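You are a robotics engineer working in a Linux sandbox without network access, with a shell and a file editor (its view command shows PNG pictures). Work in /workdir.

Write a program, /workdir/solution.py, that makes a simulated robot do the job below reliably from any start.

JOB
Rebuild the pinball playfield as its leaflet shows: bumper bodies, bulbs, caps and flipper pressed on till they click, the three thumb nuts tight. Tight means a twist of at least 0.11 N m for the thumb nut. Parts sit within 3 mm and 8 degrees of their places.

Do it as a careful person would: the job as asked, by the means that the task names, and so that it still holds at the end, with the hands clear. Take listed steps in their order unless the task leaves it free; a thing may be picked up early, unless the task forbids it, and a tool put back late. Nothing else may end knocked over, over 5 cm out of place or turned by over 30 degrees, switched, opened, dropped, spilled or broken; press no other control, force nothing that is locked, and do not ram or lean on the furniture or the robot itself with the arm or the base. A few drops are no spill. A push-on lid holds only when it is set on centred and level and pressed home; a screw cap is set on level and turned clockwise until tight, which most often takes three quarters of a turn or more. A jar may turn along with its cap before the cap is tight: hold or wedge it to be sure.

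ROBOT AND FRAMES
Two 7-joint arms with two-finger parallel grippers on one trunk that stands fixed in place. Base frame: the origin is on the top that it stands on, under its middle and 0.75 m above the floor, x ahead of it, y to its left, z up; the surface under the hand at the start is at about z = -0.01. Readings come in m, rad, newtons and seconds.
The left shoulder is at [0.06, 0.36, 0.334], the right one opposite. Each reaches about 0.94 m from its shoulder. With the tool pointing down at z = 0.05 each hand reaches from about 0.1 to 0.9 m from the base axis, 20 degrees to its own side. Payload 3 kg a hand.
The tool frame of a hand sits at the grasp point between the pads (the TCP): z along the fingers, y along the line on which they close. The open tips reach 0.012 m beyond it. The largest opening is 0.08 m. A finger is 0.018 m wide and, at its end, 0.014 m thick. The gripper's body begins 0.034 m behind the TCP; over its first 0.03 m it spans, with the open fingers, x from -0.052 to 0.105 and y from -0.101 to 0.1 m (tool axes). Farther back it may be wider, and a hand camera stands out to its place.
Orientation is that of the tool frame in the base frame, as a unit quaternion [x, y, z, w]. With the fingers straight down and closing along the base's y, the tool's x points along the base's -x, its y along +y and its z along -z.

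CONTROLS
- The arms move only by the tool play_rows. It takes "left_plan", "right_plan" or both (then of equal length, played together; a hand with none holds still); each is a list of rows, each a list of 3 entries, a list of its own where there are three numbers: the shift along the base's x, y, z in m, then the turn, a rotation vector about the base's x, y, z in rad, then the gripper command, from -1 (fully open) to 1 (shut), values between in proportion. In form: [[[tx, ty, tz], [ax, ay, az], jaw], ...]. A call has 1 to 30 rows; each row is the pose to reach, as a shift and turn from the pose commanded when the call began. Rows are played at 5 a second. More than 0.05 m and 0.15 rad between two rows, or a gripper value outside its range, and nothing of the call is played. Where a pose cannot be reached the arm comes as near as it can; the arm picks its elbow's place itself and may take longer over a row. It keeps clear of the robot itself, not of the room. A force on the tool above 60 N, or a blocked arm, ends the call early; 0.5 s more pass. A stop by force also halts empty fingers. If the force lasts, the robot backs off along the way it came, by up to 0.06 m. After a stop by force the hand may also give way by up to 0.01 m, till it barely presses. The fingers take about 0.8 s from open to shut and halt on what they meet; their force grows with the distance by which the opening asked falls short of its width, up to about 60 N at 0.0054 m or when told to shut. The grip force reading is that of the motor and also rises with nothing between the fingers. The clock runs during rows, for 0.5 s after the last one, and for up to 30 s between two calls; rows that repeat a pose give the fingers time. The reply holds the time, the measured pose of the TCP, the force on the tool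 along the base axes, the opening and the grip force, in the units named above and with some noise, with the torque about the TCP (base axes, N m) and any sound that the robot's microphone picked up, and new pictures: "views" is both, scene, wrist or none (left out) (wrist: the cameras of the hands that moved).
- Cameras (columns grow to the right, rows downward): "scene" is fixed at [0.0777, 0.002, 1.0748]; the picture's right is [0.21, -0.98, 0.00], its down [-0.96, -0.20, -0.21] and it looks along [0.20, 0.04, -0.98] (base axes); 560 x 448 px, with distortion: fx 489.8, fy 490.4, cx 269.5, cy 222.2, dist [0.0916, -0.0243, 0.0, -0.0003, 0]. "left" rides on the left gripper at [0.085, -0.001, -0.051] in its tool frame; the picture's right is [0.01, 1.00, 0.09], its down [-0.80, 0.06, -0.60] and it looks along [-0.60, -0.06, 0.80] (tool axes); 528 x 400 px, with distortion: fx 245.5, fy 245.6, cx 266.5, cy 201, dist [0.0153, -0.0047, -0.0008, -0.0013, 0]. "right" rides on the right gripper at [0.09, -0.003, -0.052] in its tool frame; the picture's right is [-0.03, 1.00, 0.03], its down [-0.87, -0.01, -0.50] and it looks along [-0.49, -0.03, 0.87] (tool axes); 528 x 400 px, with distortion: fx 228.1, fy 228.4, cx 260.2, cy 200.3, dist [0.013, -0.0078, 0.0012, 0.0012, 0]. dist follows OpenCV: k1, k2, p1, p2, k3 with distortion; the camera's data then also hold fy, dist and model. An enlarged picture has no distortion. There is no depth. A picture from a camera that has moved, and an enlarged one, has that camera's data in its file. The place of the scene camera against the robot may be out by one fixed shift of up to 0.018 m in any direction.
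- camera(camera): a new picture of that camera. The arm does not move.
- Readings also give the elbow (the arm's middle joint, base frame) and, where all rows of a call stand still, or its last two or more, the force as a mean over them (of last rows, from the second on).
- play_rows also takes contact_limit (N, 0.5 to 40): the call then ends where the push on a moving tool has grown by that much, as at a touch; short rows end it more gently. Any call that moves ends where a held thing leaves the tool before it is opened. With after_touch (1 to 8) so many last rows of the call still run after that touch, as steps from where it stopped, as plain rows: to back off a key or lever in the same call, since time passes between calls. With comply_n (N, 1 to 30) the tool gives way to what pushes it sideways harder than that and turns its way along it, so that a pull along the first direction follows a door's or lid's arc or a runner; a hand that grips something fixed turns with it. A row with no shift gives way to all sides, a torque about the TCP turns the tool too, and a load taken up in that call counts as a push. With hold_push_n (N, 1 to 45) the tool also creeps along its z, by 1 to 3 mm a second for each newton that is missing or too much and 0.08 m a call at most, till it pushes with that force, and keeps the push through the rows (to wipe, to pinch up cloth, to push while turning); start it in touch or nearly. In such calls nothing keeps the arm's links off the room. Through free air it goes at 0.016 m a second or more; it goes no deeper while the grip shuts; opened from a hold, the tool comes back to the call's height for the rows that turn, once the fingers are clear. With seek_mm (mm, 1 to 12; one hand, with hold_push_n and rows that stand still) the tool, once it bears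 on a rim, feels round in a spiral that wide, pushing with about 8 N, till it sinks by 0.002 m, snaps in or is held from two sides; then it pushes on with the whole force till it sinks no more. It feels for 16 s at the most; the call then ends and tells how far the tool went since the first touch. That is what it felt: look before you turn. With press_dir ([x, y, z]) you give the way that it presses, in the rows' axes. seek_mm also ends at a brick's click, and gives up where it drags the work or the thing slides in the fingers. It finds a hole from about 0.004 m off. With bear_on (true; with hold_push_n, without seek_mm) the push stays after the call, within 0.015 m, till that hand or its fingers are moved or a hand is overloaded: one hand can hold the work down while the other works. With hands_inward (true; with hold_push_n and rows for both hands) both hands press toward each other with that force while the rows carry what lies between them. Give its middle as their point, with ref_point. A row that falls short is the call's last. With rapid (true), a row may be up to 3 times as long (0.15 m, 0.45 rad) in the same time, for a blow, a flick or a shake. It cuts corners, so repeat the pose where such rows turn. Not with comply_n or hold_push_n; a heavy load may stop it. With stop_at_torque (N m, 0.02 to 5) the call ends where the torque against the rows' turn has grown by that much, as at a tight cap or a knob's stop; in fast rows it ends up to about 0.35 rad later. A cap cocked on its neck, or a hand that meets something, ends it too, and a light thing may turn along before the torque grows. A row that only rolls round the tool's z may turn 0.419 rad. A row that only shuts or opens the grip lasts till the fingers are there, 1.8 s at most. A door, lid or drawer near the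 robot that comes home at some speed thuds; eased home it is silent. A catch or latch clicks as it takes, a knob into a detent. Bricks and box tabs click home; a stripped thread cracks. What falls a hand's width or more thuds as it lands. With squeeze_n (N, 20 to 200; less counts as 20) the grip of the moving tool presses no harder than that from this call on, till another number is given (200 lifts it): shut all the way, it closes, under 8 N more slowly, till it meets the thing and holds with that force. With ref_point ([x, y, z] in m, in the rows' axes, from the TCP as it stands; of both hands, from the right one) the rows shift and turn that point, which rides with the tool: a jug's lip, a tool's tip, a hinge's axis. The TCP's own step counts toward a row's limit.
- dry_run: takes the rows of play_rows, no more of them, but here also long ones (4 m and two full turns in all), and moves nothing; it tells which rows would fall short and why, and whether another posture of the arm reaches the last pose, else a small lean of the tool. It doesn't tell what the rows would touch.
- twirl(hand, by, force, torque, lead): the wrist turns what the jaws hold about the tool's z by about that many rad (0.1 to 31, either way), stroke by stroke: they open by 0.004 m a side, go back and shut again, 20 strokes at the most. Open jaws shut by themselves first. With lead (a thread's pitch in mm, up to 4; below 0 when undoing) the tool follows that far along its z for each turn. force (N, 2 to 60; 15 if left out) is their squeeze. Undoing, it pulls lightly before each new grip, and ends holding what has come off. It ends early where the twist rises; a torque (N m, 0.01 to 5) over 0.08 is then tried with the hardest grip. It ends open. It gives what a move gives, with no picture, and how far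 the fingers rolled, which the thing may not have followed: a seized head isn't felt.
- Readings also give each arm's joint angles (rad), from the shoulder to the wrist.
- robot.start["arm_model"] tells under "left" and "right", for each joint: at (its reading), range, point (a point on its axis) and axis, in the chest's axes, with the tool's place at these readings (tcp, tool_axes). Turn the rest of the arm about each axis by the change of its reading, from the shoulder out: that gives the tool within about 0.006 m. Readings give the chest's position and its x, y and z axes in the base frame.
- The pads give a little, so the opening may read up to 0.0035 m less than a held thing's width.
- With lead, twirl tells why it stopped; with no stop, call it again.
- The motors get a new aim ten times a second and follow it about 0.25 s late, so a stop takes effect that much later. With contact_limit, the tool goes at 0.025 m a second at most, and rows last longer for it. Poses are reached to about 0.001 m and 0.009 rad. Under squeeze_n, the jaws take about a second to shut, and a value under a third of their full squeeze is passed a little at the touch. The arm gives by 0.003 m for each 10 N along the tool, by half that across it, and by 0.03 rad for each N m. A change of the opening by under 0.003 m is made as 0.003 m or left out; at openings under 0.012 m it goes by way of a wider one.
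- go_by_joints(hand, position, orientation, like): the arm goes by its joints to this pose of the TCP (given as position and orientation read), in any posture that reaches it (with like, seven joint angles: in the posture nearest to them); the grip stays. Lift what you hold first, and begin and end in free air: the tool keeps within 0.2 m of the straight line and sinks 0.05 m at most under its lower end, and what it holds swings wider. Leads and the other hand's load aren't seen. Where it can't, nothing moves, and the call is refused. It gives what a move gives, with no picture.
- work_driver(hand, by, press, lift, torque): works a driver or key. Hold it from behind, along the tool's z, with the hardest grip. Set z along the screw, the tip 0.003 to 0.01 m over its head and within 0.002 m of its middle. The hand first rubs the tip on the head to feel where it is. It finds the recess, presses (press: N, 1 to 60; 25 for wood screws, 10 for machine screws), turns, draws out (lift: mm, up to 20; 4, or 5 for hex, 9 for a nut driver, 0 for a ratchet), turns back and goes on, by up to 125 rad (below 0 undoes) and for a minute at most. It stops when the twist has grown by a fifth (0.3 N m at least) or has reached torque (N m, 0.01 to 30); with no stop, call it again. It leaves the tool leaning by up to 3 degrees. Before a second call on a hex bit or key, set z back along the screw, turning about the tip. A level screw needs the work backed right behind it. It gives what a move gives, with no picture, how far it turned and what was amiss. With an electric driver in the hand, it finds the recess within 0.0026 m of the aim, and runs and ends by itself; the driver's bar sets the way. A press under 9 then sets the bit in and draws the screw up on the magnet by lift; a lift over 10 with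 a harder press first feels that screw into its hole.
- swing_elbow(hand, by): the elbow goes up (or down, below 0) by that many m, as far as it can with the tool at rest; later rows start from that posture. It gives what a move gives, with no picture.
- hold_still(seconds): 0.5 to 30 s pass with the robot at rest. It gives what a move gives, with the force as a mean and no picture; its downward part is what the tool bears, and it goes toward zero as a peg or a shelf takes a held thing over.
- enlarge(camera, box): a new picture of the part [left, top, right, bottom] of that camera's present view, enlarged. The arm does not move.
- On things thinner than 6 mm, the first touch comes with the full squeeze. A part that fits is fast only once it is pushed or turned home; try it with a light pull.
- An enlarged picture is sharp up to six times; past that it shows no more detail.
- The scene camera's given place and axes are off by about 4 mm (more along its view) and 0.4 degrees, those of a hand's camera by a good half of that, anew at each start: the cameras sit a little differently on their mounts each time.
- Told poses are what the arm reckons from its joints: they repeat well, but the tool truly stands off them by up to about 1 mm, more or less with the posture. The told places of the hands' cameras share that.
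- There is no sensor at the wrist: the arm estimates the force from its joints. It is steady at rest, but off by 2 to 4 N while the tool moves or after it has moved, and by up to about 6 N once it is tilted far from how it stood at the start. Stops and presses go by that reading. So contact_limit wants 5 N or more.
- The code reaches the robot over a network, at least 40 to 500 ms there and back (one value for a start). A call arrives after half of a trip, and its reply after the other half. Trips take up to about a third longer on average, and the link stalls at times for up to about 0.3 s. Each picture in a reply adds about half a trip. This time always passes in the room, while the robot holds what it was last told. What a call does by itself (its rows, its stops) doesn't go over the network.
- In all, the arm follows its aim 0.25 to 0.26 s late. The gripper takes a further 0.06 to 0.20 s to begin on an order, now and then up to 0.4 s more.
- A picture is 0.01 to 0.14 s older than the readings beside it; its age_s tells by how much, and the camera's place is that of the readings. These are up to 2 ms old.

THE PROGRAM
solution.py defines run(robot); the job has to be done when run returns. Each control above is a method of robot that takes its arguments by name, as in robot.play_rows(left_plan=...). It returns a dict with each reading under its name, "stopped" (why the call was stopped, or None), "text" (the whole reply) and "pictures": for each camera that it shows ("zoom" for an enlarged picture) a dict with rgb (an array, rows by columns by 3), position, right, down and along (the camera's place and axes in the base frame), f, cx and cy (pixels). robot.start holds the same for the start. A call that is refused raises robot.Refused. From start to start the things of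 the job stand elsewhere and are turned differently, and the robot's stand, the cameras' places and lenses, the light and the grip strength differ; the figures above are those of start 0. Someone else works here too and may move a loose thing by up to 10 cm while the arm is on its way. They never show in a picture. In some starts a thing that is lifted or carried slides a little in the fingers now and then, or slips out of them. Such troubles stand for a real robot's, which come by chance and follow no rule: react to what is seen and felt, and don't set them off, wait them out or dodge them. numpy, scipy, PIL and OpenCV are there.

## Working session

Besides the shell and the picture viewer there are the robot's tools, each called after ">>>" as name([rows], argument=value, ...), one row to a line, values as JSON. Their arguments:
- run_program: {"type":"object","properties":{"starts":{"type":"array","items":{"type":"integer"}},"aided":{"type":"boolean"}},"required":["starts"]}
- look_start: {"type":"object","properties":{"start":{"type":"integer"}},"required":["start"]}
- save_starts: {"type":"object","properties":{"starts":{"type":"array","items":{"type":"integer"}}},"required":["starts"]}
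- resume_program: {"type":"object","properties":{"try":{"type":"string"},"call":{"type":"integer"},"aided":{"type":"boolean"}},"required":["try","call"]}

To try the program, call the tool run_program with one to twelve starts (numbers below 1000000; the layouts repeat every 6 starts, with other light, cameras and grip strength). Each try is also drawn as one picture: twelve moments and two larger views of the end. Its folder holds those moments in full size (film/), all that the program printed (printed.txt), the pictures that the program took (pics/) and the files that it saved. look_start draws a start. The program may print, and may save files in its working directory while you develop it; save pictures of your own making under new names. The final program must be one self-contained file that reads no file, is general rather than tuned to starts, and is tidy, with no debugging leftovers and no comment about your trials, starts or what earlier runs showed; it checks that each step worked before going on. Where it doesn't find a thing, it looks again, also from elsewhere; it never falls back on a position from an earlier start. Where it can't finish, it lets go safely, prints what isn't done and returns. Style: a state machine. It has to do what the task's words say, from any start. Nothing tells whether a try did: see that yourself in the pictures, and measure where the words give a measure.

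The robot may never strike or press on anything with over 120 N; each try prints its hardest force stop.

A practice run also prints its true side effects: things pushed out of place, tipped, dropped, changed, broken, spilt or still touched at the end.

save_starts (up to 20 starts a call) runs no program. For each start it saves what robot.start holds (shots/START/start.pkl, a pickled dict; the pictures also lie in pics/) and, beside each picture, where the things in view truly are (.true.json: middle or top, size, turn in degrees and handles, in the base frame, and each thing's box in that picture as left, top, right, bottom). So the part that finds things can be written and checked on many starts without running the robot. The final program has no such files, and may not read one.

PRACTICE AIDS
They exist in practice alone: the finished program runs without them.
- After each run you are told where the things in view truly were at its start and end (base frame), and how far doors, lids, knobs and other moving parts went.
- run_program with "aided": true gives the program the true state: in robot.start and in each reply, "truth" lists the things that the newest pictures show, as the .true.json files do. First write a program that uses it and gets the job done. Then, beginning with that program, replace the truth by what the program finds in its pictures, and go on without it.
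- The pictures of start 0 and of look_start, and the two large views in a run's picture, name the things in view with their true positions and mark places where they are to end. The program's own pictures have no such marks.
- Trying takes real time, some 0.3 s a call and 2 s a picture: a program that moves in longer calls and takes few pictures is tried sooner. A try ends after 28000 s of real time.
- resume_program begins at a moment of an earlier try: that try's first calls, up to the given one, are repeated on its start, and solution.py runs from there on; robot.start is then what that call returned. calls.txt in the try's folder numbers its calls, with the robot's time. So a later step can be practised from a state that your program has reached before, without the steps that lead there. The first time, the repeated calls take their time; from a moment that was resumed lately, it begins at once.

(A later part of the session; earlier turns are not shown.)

```bash
cd /workdir && wc -l src/*.py && cat src/0_head.py src/a_geom.py src/b_kit.py
```

```text
    7 src/0_head.py
  155 src/a_geom.py
  145 src/b_kit.py
  186 src/c_vision.py
  190 src/d_arm.py
  115 src/e_scene.py
  170 src/f_plan.py
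  573 src/g_job.py
  108 src/z_debug.py
 1649 total
"""Rebuild the pinball playfield in the order of its leaflet.

The hand cameras find the playfield, are calibrated on its print, and then find the parts by fitting their
shapes to the edges in the pictures. A state machine takes each part through plan, approach, grip, carry,
align, insert, press or tighten, release and verify. Lengths are in millimetres and angles in degrees,
unless a name or comment says otherwise.
"""
import itertools
import re
from dataclasses import dataclass, field, replace
from functools import cached_property

import cv2
import numpy as np
from scipy.optimize import least_squares
from scipy.spatial import ConvexHull
from scipy.spatial.transform import Rotation

inv = np.linalg.inv
norm = np.linalg.norm


# ---------------------------------------------------------------------------
# Poses: 4 x 4 matrices, in millimetres and degrees
# ---------------------------------------------------------------------------

def pose(x=0.0, y=0.0, z=0.0, yaw=0.0, pitch=0.0, roll=0.0):
    """A shift, then turns about z, the new y and the new x."""
    out = np.eye(4)
    out[:3, :3] = Rotation.from_euler("ZYX", [yaw, pitch, roll], degrees=True).as_matrix()
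    out[:3, 3] = x, y, z
    return out


def twist(six, about=(0.0, 0.0, 0.0)):
    """The motion by a shift and a rotation vector (rad) round a point."""
    out = np.eye(4)
    out[:3, :3] = Rotation.from_rotvec(six[3:]).as_matrix()
    out[:3, 3] = np.add(six[:3], about) - out[:3, :3] @ about
    return out


def apply(frame, points):
    return np.asarray(points, float) @ frame[:3, :3].T + frame[:3, 3]


def turn_between(a, b):
    """The rotation vector (rad) that turns pose a into pose b."""
    return Rotation.from_matrix(b[:3, :3] @ a[:3, :3].T).as_rotvec()


def yaw_of(frame):
    return np.degrees(np.arctan2(frame[1, 0], frame[0, 0]))


def lean_of(frame):
    """The angle between a pose's z and the vertical."""
    return np.degrees(np.arccos(np.clip(frame[2, 2], -1, 1)))


def wrap(angle, period=360.0):
    return (angle + period / 2) % period - period / 2


def unit(vectors):
    return vectors / np.maximum(norm(vectors, axis=-1, keepdims=True), 1e-9)


# ---------------------------------------------------------------------------
# Shapes
# ---------------------------------------------------------------------------

def polygon(corners, z):
    return np.array([(x, y, z) for x, y in corners], float)


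def circle(r, z, x=0.0, y=0.0, sides=36):
    a = np.arange(sides) * 2 * np.pi / sides
    return polygon(zip(x + r * np.cos(a), y + r * np.sin(a)), z)


def rect(w, d, z, x=0.0, y=0.0):
    return polygon([(x + i * w / 2, y + j * d / 2) for i, j in ((-1, -1), (1, -1), (1, 1), (-1, 1))], z)


def lathe(*profile, at=(0.0, 0.0)):
    """A solid is a stack of rings; this one is turned from (radius, height) pairs."""
    return [circle(r, z, *at) for r, z in profile]


def block(w, d, bottom, top, at=(0.0, 0.0)):
    return [rect(w, d, bottom, *at), rect(w, d, top, *at)]


def mark(line, normal=(0, 0, 1), closed=True):
    """A line printed on a face."""
    return (np.vstack([line, line[:1]]) if closed else line), normal


class Shape:
    """Solids and printed marks, sampled into the edges that a camera can see."""

    def __init__(self, solids, marks=(), scale=1.0):
        self.solids = [np.array(s) * scale for s in solids]
        self.corners = np.vstack([s.reshape(-1, 3) for s in self.solids])
        low, high = self.corners.min(0), self.corners.max(0)
        self.centre, self.radius, self.top = (low + high) / 2, (high - low).max() / 2, high[2]
        self.hulls = [np.unique(ConvexHull(s.reshape(-1, 3)).equations.round(3), axis=0) for s in self.solids]
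        edges, triangles = [], []
        for rings in self.solids:
            ends = np.repeat(rings[[0, -1]].mean(1, keepdims=True), rings.shape[1], 1)
            a = np.concatenate([ends[:1], rings, ends[1:]])
            b = np.roll(a, -1, 1)
            n = unit(np.cross(b[1:] - a[:-1], a[1:] - b[:-1]))
            edges += [np.stack([a[1:-1], b[1:-1], n[:-1], n[1:]], 2),
                      np.stack([a[1:-2], a[2:-1], n[1:-1], np.roll(n[1:-1], 1, 1)], 2)]
            triangles += [np.stack([a[1:-1], b[1:-1], b[2:]], 2), np.stack([a[:-2], b[1:-1], a[1:-1]], 2)]
        self.triangles = np.vstack([t.reshape(-1, 3, 3) for t in triangles])
        edges = [e.reshape(-1, 4, 3) for e in edges]
        sharp = [(e[:, 2] * e[:, 3]).sum(1) < 0.85 for e in edges]
        for line, normal in marks:
            n = np.tile(normal, (len(line) - 1, 1))
            edges.append(np.stack([line[:-1] * scale, line[1:] * scale, n, n], 1))
            sharp.append(np.ones(len(n), bool))
        a, b, left, right = np.vstack(edges).transpose(1, 0, 2)
        lengths = norm(b - a, axis=1)
        ends = np.cumsum(lengths)
        along = np.arange(0, ends[-1], self.radius ** 0.5 / 3.5)[1:]
        i = np.searchsorted(ends, along)
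        self.points = b[i] + (a - b)[i] * ((ends[i] - along) / lengths[i])[:, None]
        self.tangents, self.sides, self.sharp = unit(b - a)[i], (left[i], right[i]), np.concatenate(sharp)[i]

    def visible(self, frame, eye, blockers=()):
        """Which edge points show from the eye; blockers are (shape, pose) pairs."""
        local = apply(inv(frame), eye)
        sight = unit(local - self.points)
        left, right = ((n * sight).sum(1) for n in self.sides)
        i = np.flatnonzero((left * right < 0) | (self.sharp & (np.maximum(left, right) > 0.1)))
        a, b, c = (self.triangles - local).transpose(1, 0, 2)
        volume = (a * np.cross(b, c)).sum(1)
        front = volume < -1e-3
        rays = self.points[i] + 0.05 * (self.sides[0][i] + self.sides[1][i]) - local
        u, v, w = (rays @ (np.cross(p, q)[front] / volume[front, None]).T for p, q in ((b, c), (c, a), (a, b)))
        i = i[~((u >= 0) & (v >= 0) & (w >= 0) & (u + v + w > 1 + 0.5 / norm(local))).any(1)]
        return i[~hidden(apply(frame, self.points[i]), eye, blockers)]


def hidden(points, eye, blockers):
    """Which of the points lie behind one of the blockers, as seen from the eye."""
    out = np.zeros(len(points), bool)
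    for shape, frame in blockers:
        local = apply(inv(frame), eye)
        rays = apply(inv(frame), points) - local
        near = np.flatnonzero(norm(np.cross(unit(rays), shape.centre - local), axis=1) < 1.8 * shape.radius)
        for planes in shape.hulls if len(near) else ():
            rate = rays[near] @ planes[:, :3].T + 1e-9
            cut = (0.4 - planes[:, :3] @ local - planes[:, 3]) / rate
            enter, leave = np.where(rate < 0, cut, 0).max(1), np.where(rate > 0, cut, 1).min(1)
            out[near] |= np.maximum(enter, 0) < np.minimum(leave, 1)
    return out


# ---------------------------------------------------------------------------
# The kit at its nominal size; the true size is measured at each start.
# Playfield frame: from the middle of its top, x to the right, y toward the bumpers.
# ---------------------------------------------------------------------------

BOARD_HEIGHT = 40
BUMPERS = {"red": (-75, 42), "blue": (17, 52)}
STUDS = ((107, 12), (107, -52), (70, -72))
SPARE_ROOM = ((-65, -50), (-100, -50), (-70, -68))     # where a part can be set down for a new grip
SLOT, SHAFT, FLIPPER_YAW = (95, 70), (26, -56), 200


def bat(grow, z, at=(0, 0)):
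    """The flipper's outline round its pivot."""
    a = np.arccos(5.5 / 46)
    ends = ((46, 5.5 + grow, np.linspace(-a, a, 9)), (0, 11 + grow, np.linspace(a, 2 * np.pi - a, 15)))
    line = polygon([(x + r * np.cos(t), r * np.sin(t)) for x, r, arc in ends for t in arc], z)
    return apply(pose(*at, yaw=FLIPPER_YAW), line)


def wave(level, height, length, crest, spans):
    lines = [np.arange(*span, 2.0) for span in spans]
    return [mark(np.c_[x, level + height * np.cos(2 * np.pi * (x - crest) / length), 0 * x], closed=False)
            for x in lines]


def playfield():
    solids = [block(270, 200, -12, 0), block(8.1, 8.1, 0, 11.8, SHAFT) + [rect(5.7, 5.7, 13, *SHAFT)]]
    lines = [rect(36.4, 18.5, 0, *SLOT), rect(16.8, 6.55, 0, *SLOT), bat(2.25, 0, SHAFT), bat(4, 0, SHAFT)]
    for x, y in BUMPERS.values():
        solids += [block(16.9, 12.3, 0, 11.3, (x, y)), lathe((6, 11.3), (6, 47), (5, 48), at=(x, y))]
        lines += [circle(r, 0, x + 0.1, y - 0.15, 72) for r in (41.2, 37.9, 26.15)]
        lines += [circle(3, 0, x - 21.5, y), circle(3, 0, x + 21.5, y), circle(3.2, 48, x, y)]
    for at in STUDS:
        solids.append(lathe((2.3, 0), (2.3, 26), (2.7, 27.5), (2.7, 35), (1.9, 36), at=at))
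        lines.append(circle(9.15, 0, *at))
    lines += [circle(r, 0, x, -52) for x in (-111.85, -83.9, -55.95) for r in (11.5, 10.15)]
    waves = (wave(0.05, 5.95, 89.92, 22.5, [(-134, -84), (-60, 99)])
             + wave(-31.93, 4.98, 67.46, 23.62, [(-50, 134)])
             + wave(-71.79, 3.97, 53.98, -51.24, [(-134, -30), (20, 60), (80, 134)]))
    return solids, [mark(line) for line in lines] + waves


TRAY = [block(170, 60, 0, 56, (0, 75)), block(170, 32, 0, 18), block(170, 40, 0, 5.5, (0, 30)),
        block(59.5, 7.7, 0, 9.7, (-30, -65)), block(59.5, 7.7, 0, 9.7, (-30, -115)),
        block(7.7, 100, 0, 3.7, (-18, -64))]
TRAY_SLOTS = {"ring": ((-45, 75, 56), (45, 75, 56)), "bulb": ((-70, 0, 18), (-25, 0, 18)), "target": ((45, 0, 18),)}
LEAFLET = [[rect(400, 2, z, 0, 0.57 * z) for z in np.linspace(0, 248, 63)]]


@dataclass
class Grip:
    at: tuple           # the point between the finger tips
    width: float
    across: tuple       # the directions along which the fingers may close


@dataclass
class Kind:
    solids: list
    grips: list
    period: int         # the turn after which the part fits its seat again
    entry: float        # how far above its seat the part first meets what guides it
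    clicks: bool = False
    hollow: float = 0   # the opening at which the finger tips bear on its top
    marks: list = field(default_factory=list)


ROUND = 15
ANY_WAY = tuple(range(0, 180, ROUND))
UNDER = (0, 0, -1)
SHIELD = ((-28.1, -52.9), (-2.8, -52.9), (28.9, -33.9), (28.9, 53), (9.9, 53), (-28.1, -19.9))
SHIELD_AT = (88, -30)
BOLT = ((15.9, 33.1), (-7.5, -6.3), (0.8, -4), (-2.4, -31), (12.3, 4.5), (4.1, 2.2))

KINDS = {
    "skirt": Kind(
        [lathe((28.9, 0), (28.9, 3.4)), lathe((14.83, 3.4), (14.83, 13.5))],
        [Grip((0, 0, 6.5), 30, ANY_WAY), Grip((0, 0, 8.5), 30, ANY_WAY)], 180, 48,
        marks=[mark(rect(17.8, 13.2, 13.5)), mark(rect(17.8, 13.2, 0), UNDER)]
        + [mark(circle(3.25, z, x), (0, 0, up)) for x in (-21.5, 21.5) for z, up in ((3.4, 1), (0, -1))]),
    "ring": Kind(
        [lathe((16.45, 0), (26.5, 0), (28, 1.5), (28, 7.8), (26.5, 8.7), (16.45, 4), (16.45, 0.1))]
        + [lathe((1, -51.6), (2.3, -49.3), (2.3, 0), at=(x, 0)) for x in (-21.5, 21.5)],
        [Grip((0, 0, 2), 56, ANY_WAY)], 180, 31),
    "body": Kind(
        [lathe((14.9, 0), (14.9, 22.5)),
         lathe((14.9, 22.5), (24, 29), (24, 37.8), (23, 38.85), (21.45, 38.85), (21.45, 31), (6.43, 29))],
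        [Grip((0, 0, 28), 48, ANY_WAY)], ROUND, 34, clicks=True, hollow=32,
        marks=[mark(circle(6.43, 29)), mark(circle(6.43, 0), UNDER)]),
    "bulb": Kind(
        [lathe((1.7, -8.7), (2.94, -7.5), (2.94, 0)),
         lathe((5.9, 0), (5.9, 11.4), (5.4, 13.5), (4.4, 15.2), (2.4, 16.9), (0.1, 17.7))],
        [Grip((0, 0, 7), 12, ANY_WAY)], ROUND, 9, clicks=True),
    "cap": Kind(
        [lathe((21, 20), (25, 0), (28, 0), (28, 17.85), (25.5, 23.1))],
        [Grip((0, 0, 7), 56, ANY_WAY)], ROUND, 6, clicks=True,
        marks=[mark(circle(22.25, 23.1)), mark(circle(6, 23.1))]),
    "target": Kind(
        [block(27.6, 9.8, 0, 31.3), block(16.2, 6.1, -11, 0)],
        [Grip((0, 0, 23), 10, (90,)), Grip((0, 0, 23), 28, (0,))], 180, 11,
        marks=[mark(apply(pose(0, 4.95 * side, 15.6, roll=90), circle(r, 0)), (0, side, 0))
               for r in (11.95, 8.5, 4.55) for side in (-1, 1)]),
    "flipper": Kind(
        [[bat(grow, z) for grow, z in ((0.3, 0), (0.3, 13.7), (0.45, 13.71), (0.45, 19), (0.3, 19.01), (0.3, 21.3))]],
        [Grip((-19, -6.9, 8), 63.5, (20,)), Grip((-2, -0.7, 8), 23, (110,))], 360, 13, clicks=True,
        marks=[mark(rect(8.6, 8.6, 0), UNDER)]),
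    "post": Kind(
        [lathe((8, 0), (8, 3.1), (6.4, 13.85), (8.36, 16.9), (6.56, 18.5), (8, 24.2), (8, 26))],
        [Grip((0, 0, 13), 16, ANY_WAY)], ROUND, 36,
        marks=[mark(circle(2.8, 26)), mark(circle(3.5, 0), UNDER)]),
    "shield": Kind(
        [[polygon(SHIELD, 0), polygon(SHIELD, 3.7)]],
        [Grip((0.5, -27, 0.6), 57, (0,)), Grip((3.7, -20.8, 0.6), 57, (152.5,))], 360, 10,
        marks=[mark(polygon(BOLT, 3.8))] + [mark(circle(3.16, z, *np.subtract(at, SHIELD_AT)), (0, 0, up))
                                          for at in STUDS for z, up in ((3.7, 1), (0, -1))]),
    "nut": Kind(
        [lathe((7.2, 0), (8.85, 1.6), (8.85, 11), (6.85, 13.1))],
        [Grip((0, 0, 3), 18, ANY_WAY)], ROUND, 7,
        marks=[mark(circle(2.76, 13.1)), mark(circle(2.76, 0), UNDER)]),
}


@dataclass
class Step:
    name: str
    colour: str
    seat: tuple         # where the part belongs on the playfield

    def __str__(self):
        return f"{self.colour} {self.name} at {self.seat[:2]}"


LEAFLET_STEPS = (
    [Step("skirt", "yellow", (*at, 0)) for at in BUMPERS.values()]
    + [Step("ring", "chrome", (*at, 25)) for at in BUMPERS.values()]
    + [Step("body", colour, (*at, 14)) for colour, at in BUMPERS.items()]
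    + [Step("bulb", "white", (*at, 48.5)) for at in BUMPERS.values()]
    + [Step("cap", colour, (*at, 47.3)) for colour, at in BUMPERS.items()]
    + [Step("target", "purple", (*SLOT, 0)), Step("flipper", "white", (*SHAFT, 1))]
    + [Step("post", "green", (*at, 0)) for at in STUDS]
    + [Step("shield", "orange", (*SHIELD_AT, 26))]
    + [Step("nut", "brass", (*at, 30)) for at in STUDS])
```

```bash
cd /workdir && cat src/c_vision.py src/d_arm.py
```

```text
# ---------------------------------------------------------------------------
# Vision: shapes are fitted to the edges in the pictures
# ---------------------------------------------------------------------------

def gradient_tensor(rgb, blur):
    """Per pixel gx*gx, 2*gx*gy and gy*gy over the colours, in units of the grain."""
    image = cv2.GaussianBlur(rgb.astype(np.float32), (0, 0), blur)
    gx, gy = (cv2.Scharr(image, -1, *order) / 32 for order in ((1, 0), (0, 1)))
    tensor = np.dstack([(gx * gx).sum(2), 2 * (gx * gy).sum(2), (gy * gy).sum(2)])
    return tensor / np.clip(9 * np.percentile(tensor[..., 0] + tensor[..., 2], 30), 2.0, 30.0)


class View:
    """A picture without distortion, and the pose of its camera."""

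    def __init__(self, picture, camera):
        self.picture, self.camera, self.eye = picture, camera, camera[:3, 3]
        self.rgb, self.f = picture["rgb"], picture["f"]
        self.middle = np.array([picture["cx"], picture["cy"]])
        self.size = np.array(self.rgb.shape[1::-1])
        self.tensor = gradient_tensor(self.rgb, 0.9)

    def project(self, points):
        local = apply(inv(self.camera), points)
        return self.middle + self.f * local[..., :2] / np.maximum(local[..., 2:], 1.0)

    def shows(self, pixels, border=3):
        return ((pixels > border) & (pixels < self.size - 1 - border)).all(-1)

    def pixels_per_mm(self, point):
        return self.f / max(apply(inv(self.camera), point)[2], 30.0)

    def on_level(self, pixels, z):
        """Where the rays through the pixels meet the height z."""
        flat = (np.asarray(pixels) - self.middle) / self.f
        rays = flat @ self.camera[:3, :2].T + self.camera[:3, 2]
        return self.eye + rays * (z - self.eye[2]) / np.minimum(rays[..., 2:], -0.05)

    def outline(self, shape, frame, blockers=()):
        """A shape's visible edge points, their pixels and the edges' normals in the picture."""
        i = shape.visible(frame, self.eye, blockers)
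        points = apply(frame, shape.points[i])
        pixels = self.project(points)
        along = self.project(points + shape.tangents[i] @ frame[:3, :3].T) - pixels
        keep = self.shows(pixels) & (norm(along, axis=1) > 0.25 * self.f / norm(points - self.eye, axis=1))
        return points[keep], pixels[keep], unit(along[keep, ::-1] * (1, -1))

    def silhouette(self, things):
        """A mask of the pixels that these (shape, pose) pairs cover."""
        mask = np.zeros(self.rgb.shape[:2], np.uint8)
        for shape, frame in things:
            for solid in shape.solids:
                pixels = self.project(apply(frame, solid.reshape(-1, 3))).clip(-9999, 9999)
                cv2.fillConvexPoly(mask, cv2.convexHull(pixels.round().astype(np.int32)), 1)
        return mask

    def nearest_edges(self, pixels, normals, reach):
        """How far along each normal the likeliest edge lies (NaN where there is none)."""
        steps = np.arange(-reach - 0.5, reach + 0.75, 0.5)
        at = (pixels[:, None] + steps[:, None] * normals[:, None]).astype(np.float32)
        tensor = cv2.remap(self.tensor, at, None, cv2.INTER_CUBIC)
        x, y = normals.T
        across = (tensor * np.stack([x * x, x * y, y * y], 1)[:, None]).sum(2)
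        g = np.sqrt(np.maximum(across, 0))
        aligned = (across > 0.8 * (tensor[..., 0] + tensor[..., 2])) & (g > 1)
        peak = aligned[:, 1:-1] & (g[:, 1:-1] >= g[:, :-2]) & (g[:, 1:-1] > g[:, 2:])
        score = peak * g[:, 1:-1] ** 0.4 * np.exp(-1.5 * (steps[1:-1] / reach) ** 2)
        best, rows = score.argmax(1) + 1, np.arange(len(pixels))
        a, b, c = g[rows, best - 1], g[rows, best], g[rows, best + 1]
        offsets = steps[best] + 0.25 * (a - c) / np.minimum(a - 2 * b + c, -1e-6)
        return np.where(peak.any(1), offsets, np.nan)


@dataclass
class Fit:
    pose: np.ndarray
    support: float = 0.0    # the share of the shape's visible edges that the pictures bear out


def fit_shape(shape, views, start, spread, reach=1.5, blockers=(), prior=None, least=0.0):
    """Refine a pose. Spread: how far (3 x mm, 3 x degrees) it is likely to lie from the prior.

    If less than the share `least` of the shape is in sight, that counts against the fit.
    """
    prior = start if prior is None else prior
    doubt_of_size = 0.05 / shape.radius
    stiffness = 1 / np.r_[spread[:3], np.radians(spread[3:]), doubt_of_size] ** 2
    frame = start
    for share in (1, 1, 0.7, 0.5, 0.35, 0.25, 0.2):
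        centre = apply(frame, shape.centre)
        slopes, gaps, widths = [], [], []
        for view in views:
            points, pixels, normals = view.outline(shape, frame, blockers)
            if len(points) < 8:
                continue
            zoom = view.pixels_per_mm(points.mean(0))
            window, noise = max(2.5, share * reach * zoom), np.hypot(0.4, 0.07 * zoom)
            local = apply(inv(view.camera), points)
            slope = np.c_[normals, -(normals * local[:, :2]).sum(1) / local[:, 2]] * view.f / local[:, 2:]
            slope, lever = slope @ view.camera[:3, :3].T, points - centre
            slopes.append(np.c_[slope, np.cross(lever, slope), (lever * slope).sum(1)] / noise)
            gaps.append(view.nearest_edges(pixels, normals, window) / noise)
            widths.append(np.full(len(points), max(1.0, window / 4 / noise)))
        if not gaps:
            return Fit(frame)
        found = np.isfinite(np.concatenate(gaps))
        slopes, gaps, widths = (np.concatenate(x)[found] for x in (slopes, gaps, widths))
        pull = np.r_[apply(prior, shape.centre) - centre, turn_between(frame, prior), 0]
        step = np.zeros(7)
        for soft in (3, 2, 1, 1, 1):
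            weights = 20 * len(views) / len(found) / (1 + ((gaps - slopes @ step) / widths / soft) ** 2)
            step = np.linalg.solve((slopes.T * weights) @ slopes + np.diag(stiffness),
                                   slopes.T @ (weights * gaps) + stiffness * pull)
        frame = twist(step[:6], centre) @ frame
    unblocked = sum(len(shape.visible(frame, view.eye)) for view in views)
    return Fit(frame, (abs(gaps - slopes @ step) < 2.5).sum() / max(len(found), least * unblocked))


def search_shape(shape, view, guesses, reach, blockers=(), keep=4):
    """Slide each guessed pose over the picture, by up to reach mm; return those that match best."""
    zoom = view.pixels_per_mm(apply(guesses[0], shape.centre))
    shrink = min(1.0, 28 / (shape.radius * zoom))
    small = cv2.resize(view.rgb, None, fx=shrink, fy=shrink, interpolation=cv2.INTER_AREA)
    tensor = gradient_tensor(small, 0.6)
    energy = tensor[..., 0] + tensor[..., 2] + 1e-6
    span = int(reach * zoom * shrink) + 1
    maps = []
    for a in np.arange(12) * np.pi / 12:
        across = tensor @ np.float32([np.cos(a) ** 2, np.cos(a) * np.sin(a), np.sin(a) ** 2])
        match = ((across / energy) ** 4 - 0.27) * energy / (energy + 3)
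        maps.append(np.pad(cv2.GaussianBlur(match, (0, 0), 0.6), span + 1))
    windows = np.lib.stride_tricks.sliding_window_view(np.array(maps), (2 * span + 1,) * 2, (1, 2))
    ranked = []
    for guess in guesses:
        _, pixels, normals = view.outline(shape, guess, blockers)
        if len(pixels) < 20:
            continue
        cols, rows = np.round((pixels + 0.5) * shrink + 0.5).astype(int).T
        bins = np.round(np.arctan2(normals[:, 1], normals[:, 0]) * 12 / np.pi).astype(int) % 12
        score = windows[bins, rows, cols].sum(0) / (len(pixels) + 40)
        centre = apply(guess, shape.centre)
        for _ in range(1 if len(guesses) > keep else keep):
            _, best, _, where = cv2.minMaxLoc(score)
            cv2.circle(score, where, 3, -1.0, -1)
            moved = view.on_level(view.project(centre) + (np.array(where) - span) / shrink, centre[2])
            ranked.append((best, pose(*(moved - centre)) @ guess))
    return [frame for _, frame in sorted(ranked, key=lambda r: -r[0])[:keep]]


# middle hue, hue tolerance, least saturation
HUES = {"yellow": (56, 14, 0.3), "red": (0, 22, 0.55), "blue": (220, 25, 0.35), "purple": (275, 30, 0.3),
        "green": (140, 40, 0.35), "orange": (20, 18, 0.45), "brass": (40, 25, 0.4)}
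METALS = ("brass", "chrome")


def colour_mask(rgb, colour):
    hue, saturation, value = cv2.split(cv2.cvtColor(rgb.astype(np.float32) / 255, cv2.COLOR_RGB2HSV))
    if colour in HUES:
        middle, tolerance, least = HUES[colour]
        return (abs(wrap(hue - middle)) < tolerance) & (saturation > least) & (value > 0.08)
    return (saturation < 0.3) & (value > (0.6 if colour == "white" else 0.1))


def colour_share(view, shape, frame, colour):
    """How much of a shape's silhouette has this colour."""
    inside = view.silhouette([(shape, frame)]) > 0
    return (colour_mask(view.rgb, colour) & inside).sum() / max(inside.sum(), 1)


def likely_pixels(view, colour, radius, known):
    """Where, outside the known things, a part of this colour and radius may be; the likeliest first."""
    free = cv2.dilate(view.silhouette(known), np.ones((9, 9), np.uint8)) == 0
    if colour in METALS:
        # Metal mirrors the table, so go by edges of all directions close together.
        tensor = view.tensor * (free / (view.tensor[..., 0] + view.tensor[..., 2] + 8))[..., None]
        xx, xy, yy = cv2.split(cv2.GaussianBlur(tensor, (0, 0), 0.8 * radius))
        score = (xx + yy - np.hypot(xx - yy, xy)) * radius / 12
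    else:
        rgb = cv2.GaussianBlur(view.rgb, (0, 0), 1.0)
        ground = cv2.resize(cv2.medianBlur(np.ascontiguousarray(rgb[::4, ::4]), 41), tuple(view.size))
        mask = np.float32(free & colour_mask(rgb, colour) & (norm(np.float32(rgb) - ground, axis=2) > 28))
        score = cv2.GaussianBlur(mask, (0, 0), 0.6 * radius) - cv2.GaussianBlur(mask, (0, 0), 1.8 * radius)
    rows, cols = np.nonzero((score == cv2.dilate(score, np.ones((15, 15), np.uint8))) & (score > 0.08))
    return [(cols[i], rows[i]) for i in np.argsort(-score[rows, cols])]


# ---------------------------------------------------------------------------
# An arm with its gripper and camera
# ---------------------------------------------------------------------------

DOWN = pose(pitch=180)
TIP = 12                # from the TCP to the finger tips
GIVE = 0.3              # of the arm along the tool, in mm per newton
FINGER = Shape([[rect(17.6, 14.5, z, 0, 7.25) for z in (-4, 11.5)],
                [rect(26, 10, -40, 0, 32.5), rect(17.6, 6.5, -4, 0, 11.25)]])


class Trouble(Exception):
    """A step did not work."""


def box_points(x, y, z, spacing):
    axes = [np.linspace(*span, int(np.ceil((span[1] - span[0]) / spacing)) + 1) for span in (x, y, z)]
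    grid = np.stack(np.meshgrid(*axes, indexing="ij"), -1)
    shell = np.ones(grid.shape[:3], bool)
    shell[1:-1, 1:-1, :-1] = False
    return grid[shell]


def camera_pose(picture):
    out = pose(*(1000 * np.asarray(picture["position"])))
    axes = np.array([picture["right"], picture["down"], picture["along"]]).T
    out[:3, :3] = Rotation.from_matrix(axes).as_matrix()
    return out


def line(start, goal, stride=45.0):
    """The poses of a straight move, close enough together to be played as rows."""
    six = np.r_[goal[:3, 3] - start[:3, 3], turn_between(start, goal)]
    n = int(max(norm(six[:3]) / stride, norm(six[3:]) / 0.13)) + 1
    return [twist(six * (i + 1) / n, start[:3, 3]) @ start for i in range(n)]


class Arm:
    def __init__(self, robot, name):
        self.robot, self.name = robot, name
        self.side = 1 if name == "left" else -1
        start = robot.start
        joints = np.array([start["arm_model"][arm]["point"][0] for arm in ("left", "right")[::self.side]])
        self.shoulder, self.other_shoulder = 1000 * (start["chest position"] + joints @ start["chest axes"])
        self.clicked = False
        self._read(start)
        self.set_opening(self.width)
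        self.lens = start["pictures"].get(name) or robot.camera(camera=name)["pictures"][name]
        self.mount = inv(self.tool) @ camera_pose(self.lens)
        self.correction = np.eye(4)
        self.finger_points = np.vstack([box_points((-9, 9), (0, 14.5), (-4, TIP), 3),
                                        box_points((-11, 11), (8, 23), (-17, -10), 4),
                                        box_points((-13, 13), (15, 34), (-34, -23), 4)])
        self.body_points = np.vstack([box_points((-22, 22), (-101, 101), (-48, -34), 5),
                                      box_points((-32, 32), (-103, 103), (-105, -48), 7),
                                      box_points((-52, -30), (-25, 25), (-85, -44), 5),
                                      apply(self.mount, box_points((-19, 19), (-12, 12), (-30, 2), 5)),
                                      box_points((30, 80), (-10, 10), (-95, -60), 7),
                                      box_points((-50, 50), (-50, 50), (-260, -105), 14)])

    # Readings and calls

    def _read(self, reply):
        self.reply = reply
        self.tool = pose(*(1000 * np.asarray(reply[f"{self.name}_position"])))
        self.tool[:3, :3] = Rotation.from_quat(reply[f"{self.name}_orientation"]).as_matrix()
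        self.force = np.asarray(reply[f"{self.name}_force"])
        self.width = 1000 * reply[f"{self.name}_grip_width"]
        self.joints = np.asarray(reply[f"{self.name}_joint angles"])
        self.stopped = reply["stopped"] or next((key for key in reply if "out of reach" in key), None)
        for sound in re.findall("snap|click|pop", str(reply.get("heard"))):
            self.clicked = sound != "pop"

    def call(self, control, **arguments):
        try:
            self._read(getattr(self.robot, control)(**arguments))
        except self.robot.Refused as refusal:
            raise Trouble(f"{control} was refused: {refusal}") from refusal

    def _rows(self, start, path):
        rows, last = [], np.zeros(3)
        for frame in path:
            turn = turn_between(start, frame)
            last = min((turn, turn - 2 * np.pi * unit(turn)), key=lambda way: norm(way - last))
            rows.append([((frame[:3, 3] - start[:3, 3]) / 1000).tolist(), last.tolist(), float(self.jaw)])
        return {f"{self.name}_plan": rows}

    def play(self, path, **options):
        """Follow the poses; tells whether the hand got to the end without a stop."""
        start = self.tool
        for i in range(0, len(path), 30):
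            self.call("play_rows", **self._rows(start, path[i:i + 30]), **options)
            if self.stopped:
                return False
            start = path[min(i + 29, len(path) - 1)]
        return True

    def move(self, goal, stride=45.0, **options):
        return self.play(line(self.tool, goal, stride), **options)

    def rise(self, height, stride=45.0, **options):
        return self.move(pose(z=height) @ self.tool, stride, **options)

    def stay(self, rows, **options):
        return self.play([self.tool] * rows, **options)

    def push(self, force, lean=0.0, **options):
        """Push down. Under load the arm gives outward, which a lean toward the shoulder cancels."""
        way = unit(np.r_[lean * unit(self.shoulder[:2] - self.tool[:2, 3]), -1])
        self.stay(8, hold_push_n=force, press_dir=way.tolist(), **options)

    def ease_off(self):
        """Take back a push, so that the hand doesn't spring forward when it opens."""
        for _ in range(3):
            if self.force[2] > 6:
                self.rise(GIVE * (self.force[2] - 4), 5.0)

    def set_opening(self, width):
        """The fingers go to this opening during the next rows."""
        self.jaw = float(np.clip(1 - width / 40, -1, 1))

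    def can_follow(self, path):
        try:
            return "every row is in reach" in self.robot.dry_run(**self._rows(self.tool, path))["text"]
        except self.robot.Refused:
            return False

    # Camera

    def look(self, point, half):
        """An enlarged view that shows half mm to each side of a point."""
        local = apply(inv(self.tool @ self.mount), point)
        size, f = np.array(self.lens["rgb"].shape[1::-1]), self.lens["f"] / max(local[2], 20.0)
        reach = size * np.clip(f * half / size[1], 1 / 12, 1 / 2)
        middle = np.clip((self.lens["cx"], self.lens["cy"]) + f * local[:2], reach, size - reach)
        box = [int(round(edge)) for edge in (*(middle - reach), *(middle + reach))]
        picture = self.robot.enlarge(camera=self.name, box=box)["pictures"]["zoom"]
        return View(picture, camera_pose(picture) @ self.correction)

    def aimed(self, point, distance, roll, tilt):
        """The tool pose that has a point in the clear part of the picture; roll is from mid-range."""
        sight = self.mount[:3, :3] @ unit(np.array([0.0, -0.3, 1.0]))
        tool = pose(*point)
        for _ in range(3):
            turned = pose(*point, yaw=self.easy_yaw(tool) + self.side * roll) @ DOWN @ pose(pitch=tilt)
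            tool = turned @ pose(*(-distance * sight - self.mount[:3, 3]))
        return tool

    def fingers(self):
        return [(FINGER, self.tool @ pose(yaw=yaw) @ pose(y=self.width / 2)) for yaw in (0, 180)]

    # Reach

    def bearing(self, tool):
        x, y = tool[:2, 3] - self.shoulder[:2]
        return np.degrees(np.arctan2(y, x))

    def easy_yaw(self, tool):
        """The yaw that leaves the last joint in the middle of its range at this place."""
        return self.bearing(tool) - 45 * self.side

    def to_polar(self, tool):
        """Distance and bearing from the shoulder, height, roll from mid-range, and the tool's lean."""
        lean = unit(np.cross((0, 0, -1), tool[:3, 2])) * np.arccos(np.clip(-tool[2, 2], -1, 1))
        upright = twist(np.r_[0, 0, 0, -lean]) @ tool @ DOWN
        return np.r_[norm(tool[:2, 3] - self.shoulder[:2]), self.bearing(tool), tool[2, 3],
                     wrap(yaw_of(upright) - self.easy_yaw(tool)), lean]

    def from_polar(self, polar):
        distance, bearing, z, roll = polar[:4]
        place = pose(*apply(pose(*self.shoulder[:2], yaw=bearing), (distance, 0, z)))
        return place @ twist(np.r_[0, 0, 0, polar[4:]]) @ pose(yaw=self.easy_yaw(place) + roll) @ DOWN

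    def arc(self, start, goal, n):
        """Poses that swing round the shoulder and keep the last joint within its range."""
        return [self.from_polar(p) for p in np.linspace(self.to_polar(start), self.to_polar(goal), n + 1)[1:]]

    def strain(self, tool):
        """A cost that grows toward the limits of the arm's reach and is infinite beyond them."""
        axis = tool[:3, 2]
        out = np.r_[tool[:2, 3] - 207 * axis[:2] - self.shoulder[:2], 0]
        wrist = tool[:3, 3] - 207 * axis - 88 * unit(out - axis * (out @ axis))
        gap = wrist - self.shoulder
        folded, stretched = norm(np.r_[gap[:2], max(gap[2], 0)]), norm(gap)
        crowded = norm(apply(tool, [(0, 0, -200), (0, 0, -260)])[:, :2] - self.other_shoulder[:2], axis=1).min()
        roll = abs(self.to_polar(tool)[3])
        excess = np.array([(280 - folded) / 58, (stretched - 630) / 75, (250 - crowded) / 70, (roll - 125) / 30])
        return np.inf if excess.max() > 1 else 4 * excess.clip(0).sum() + roll / 400
```

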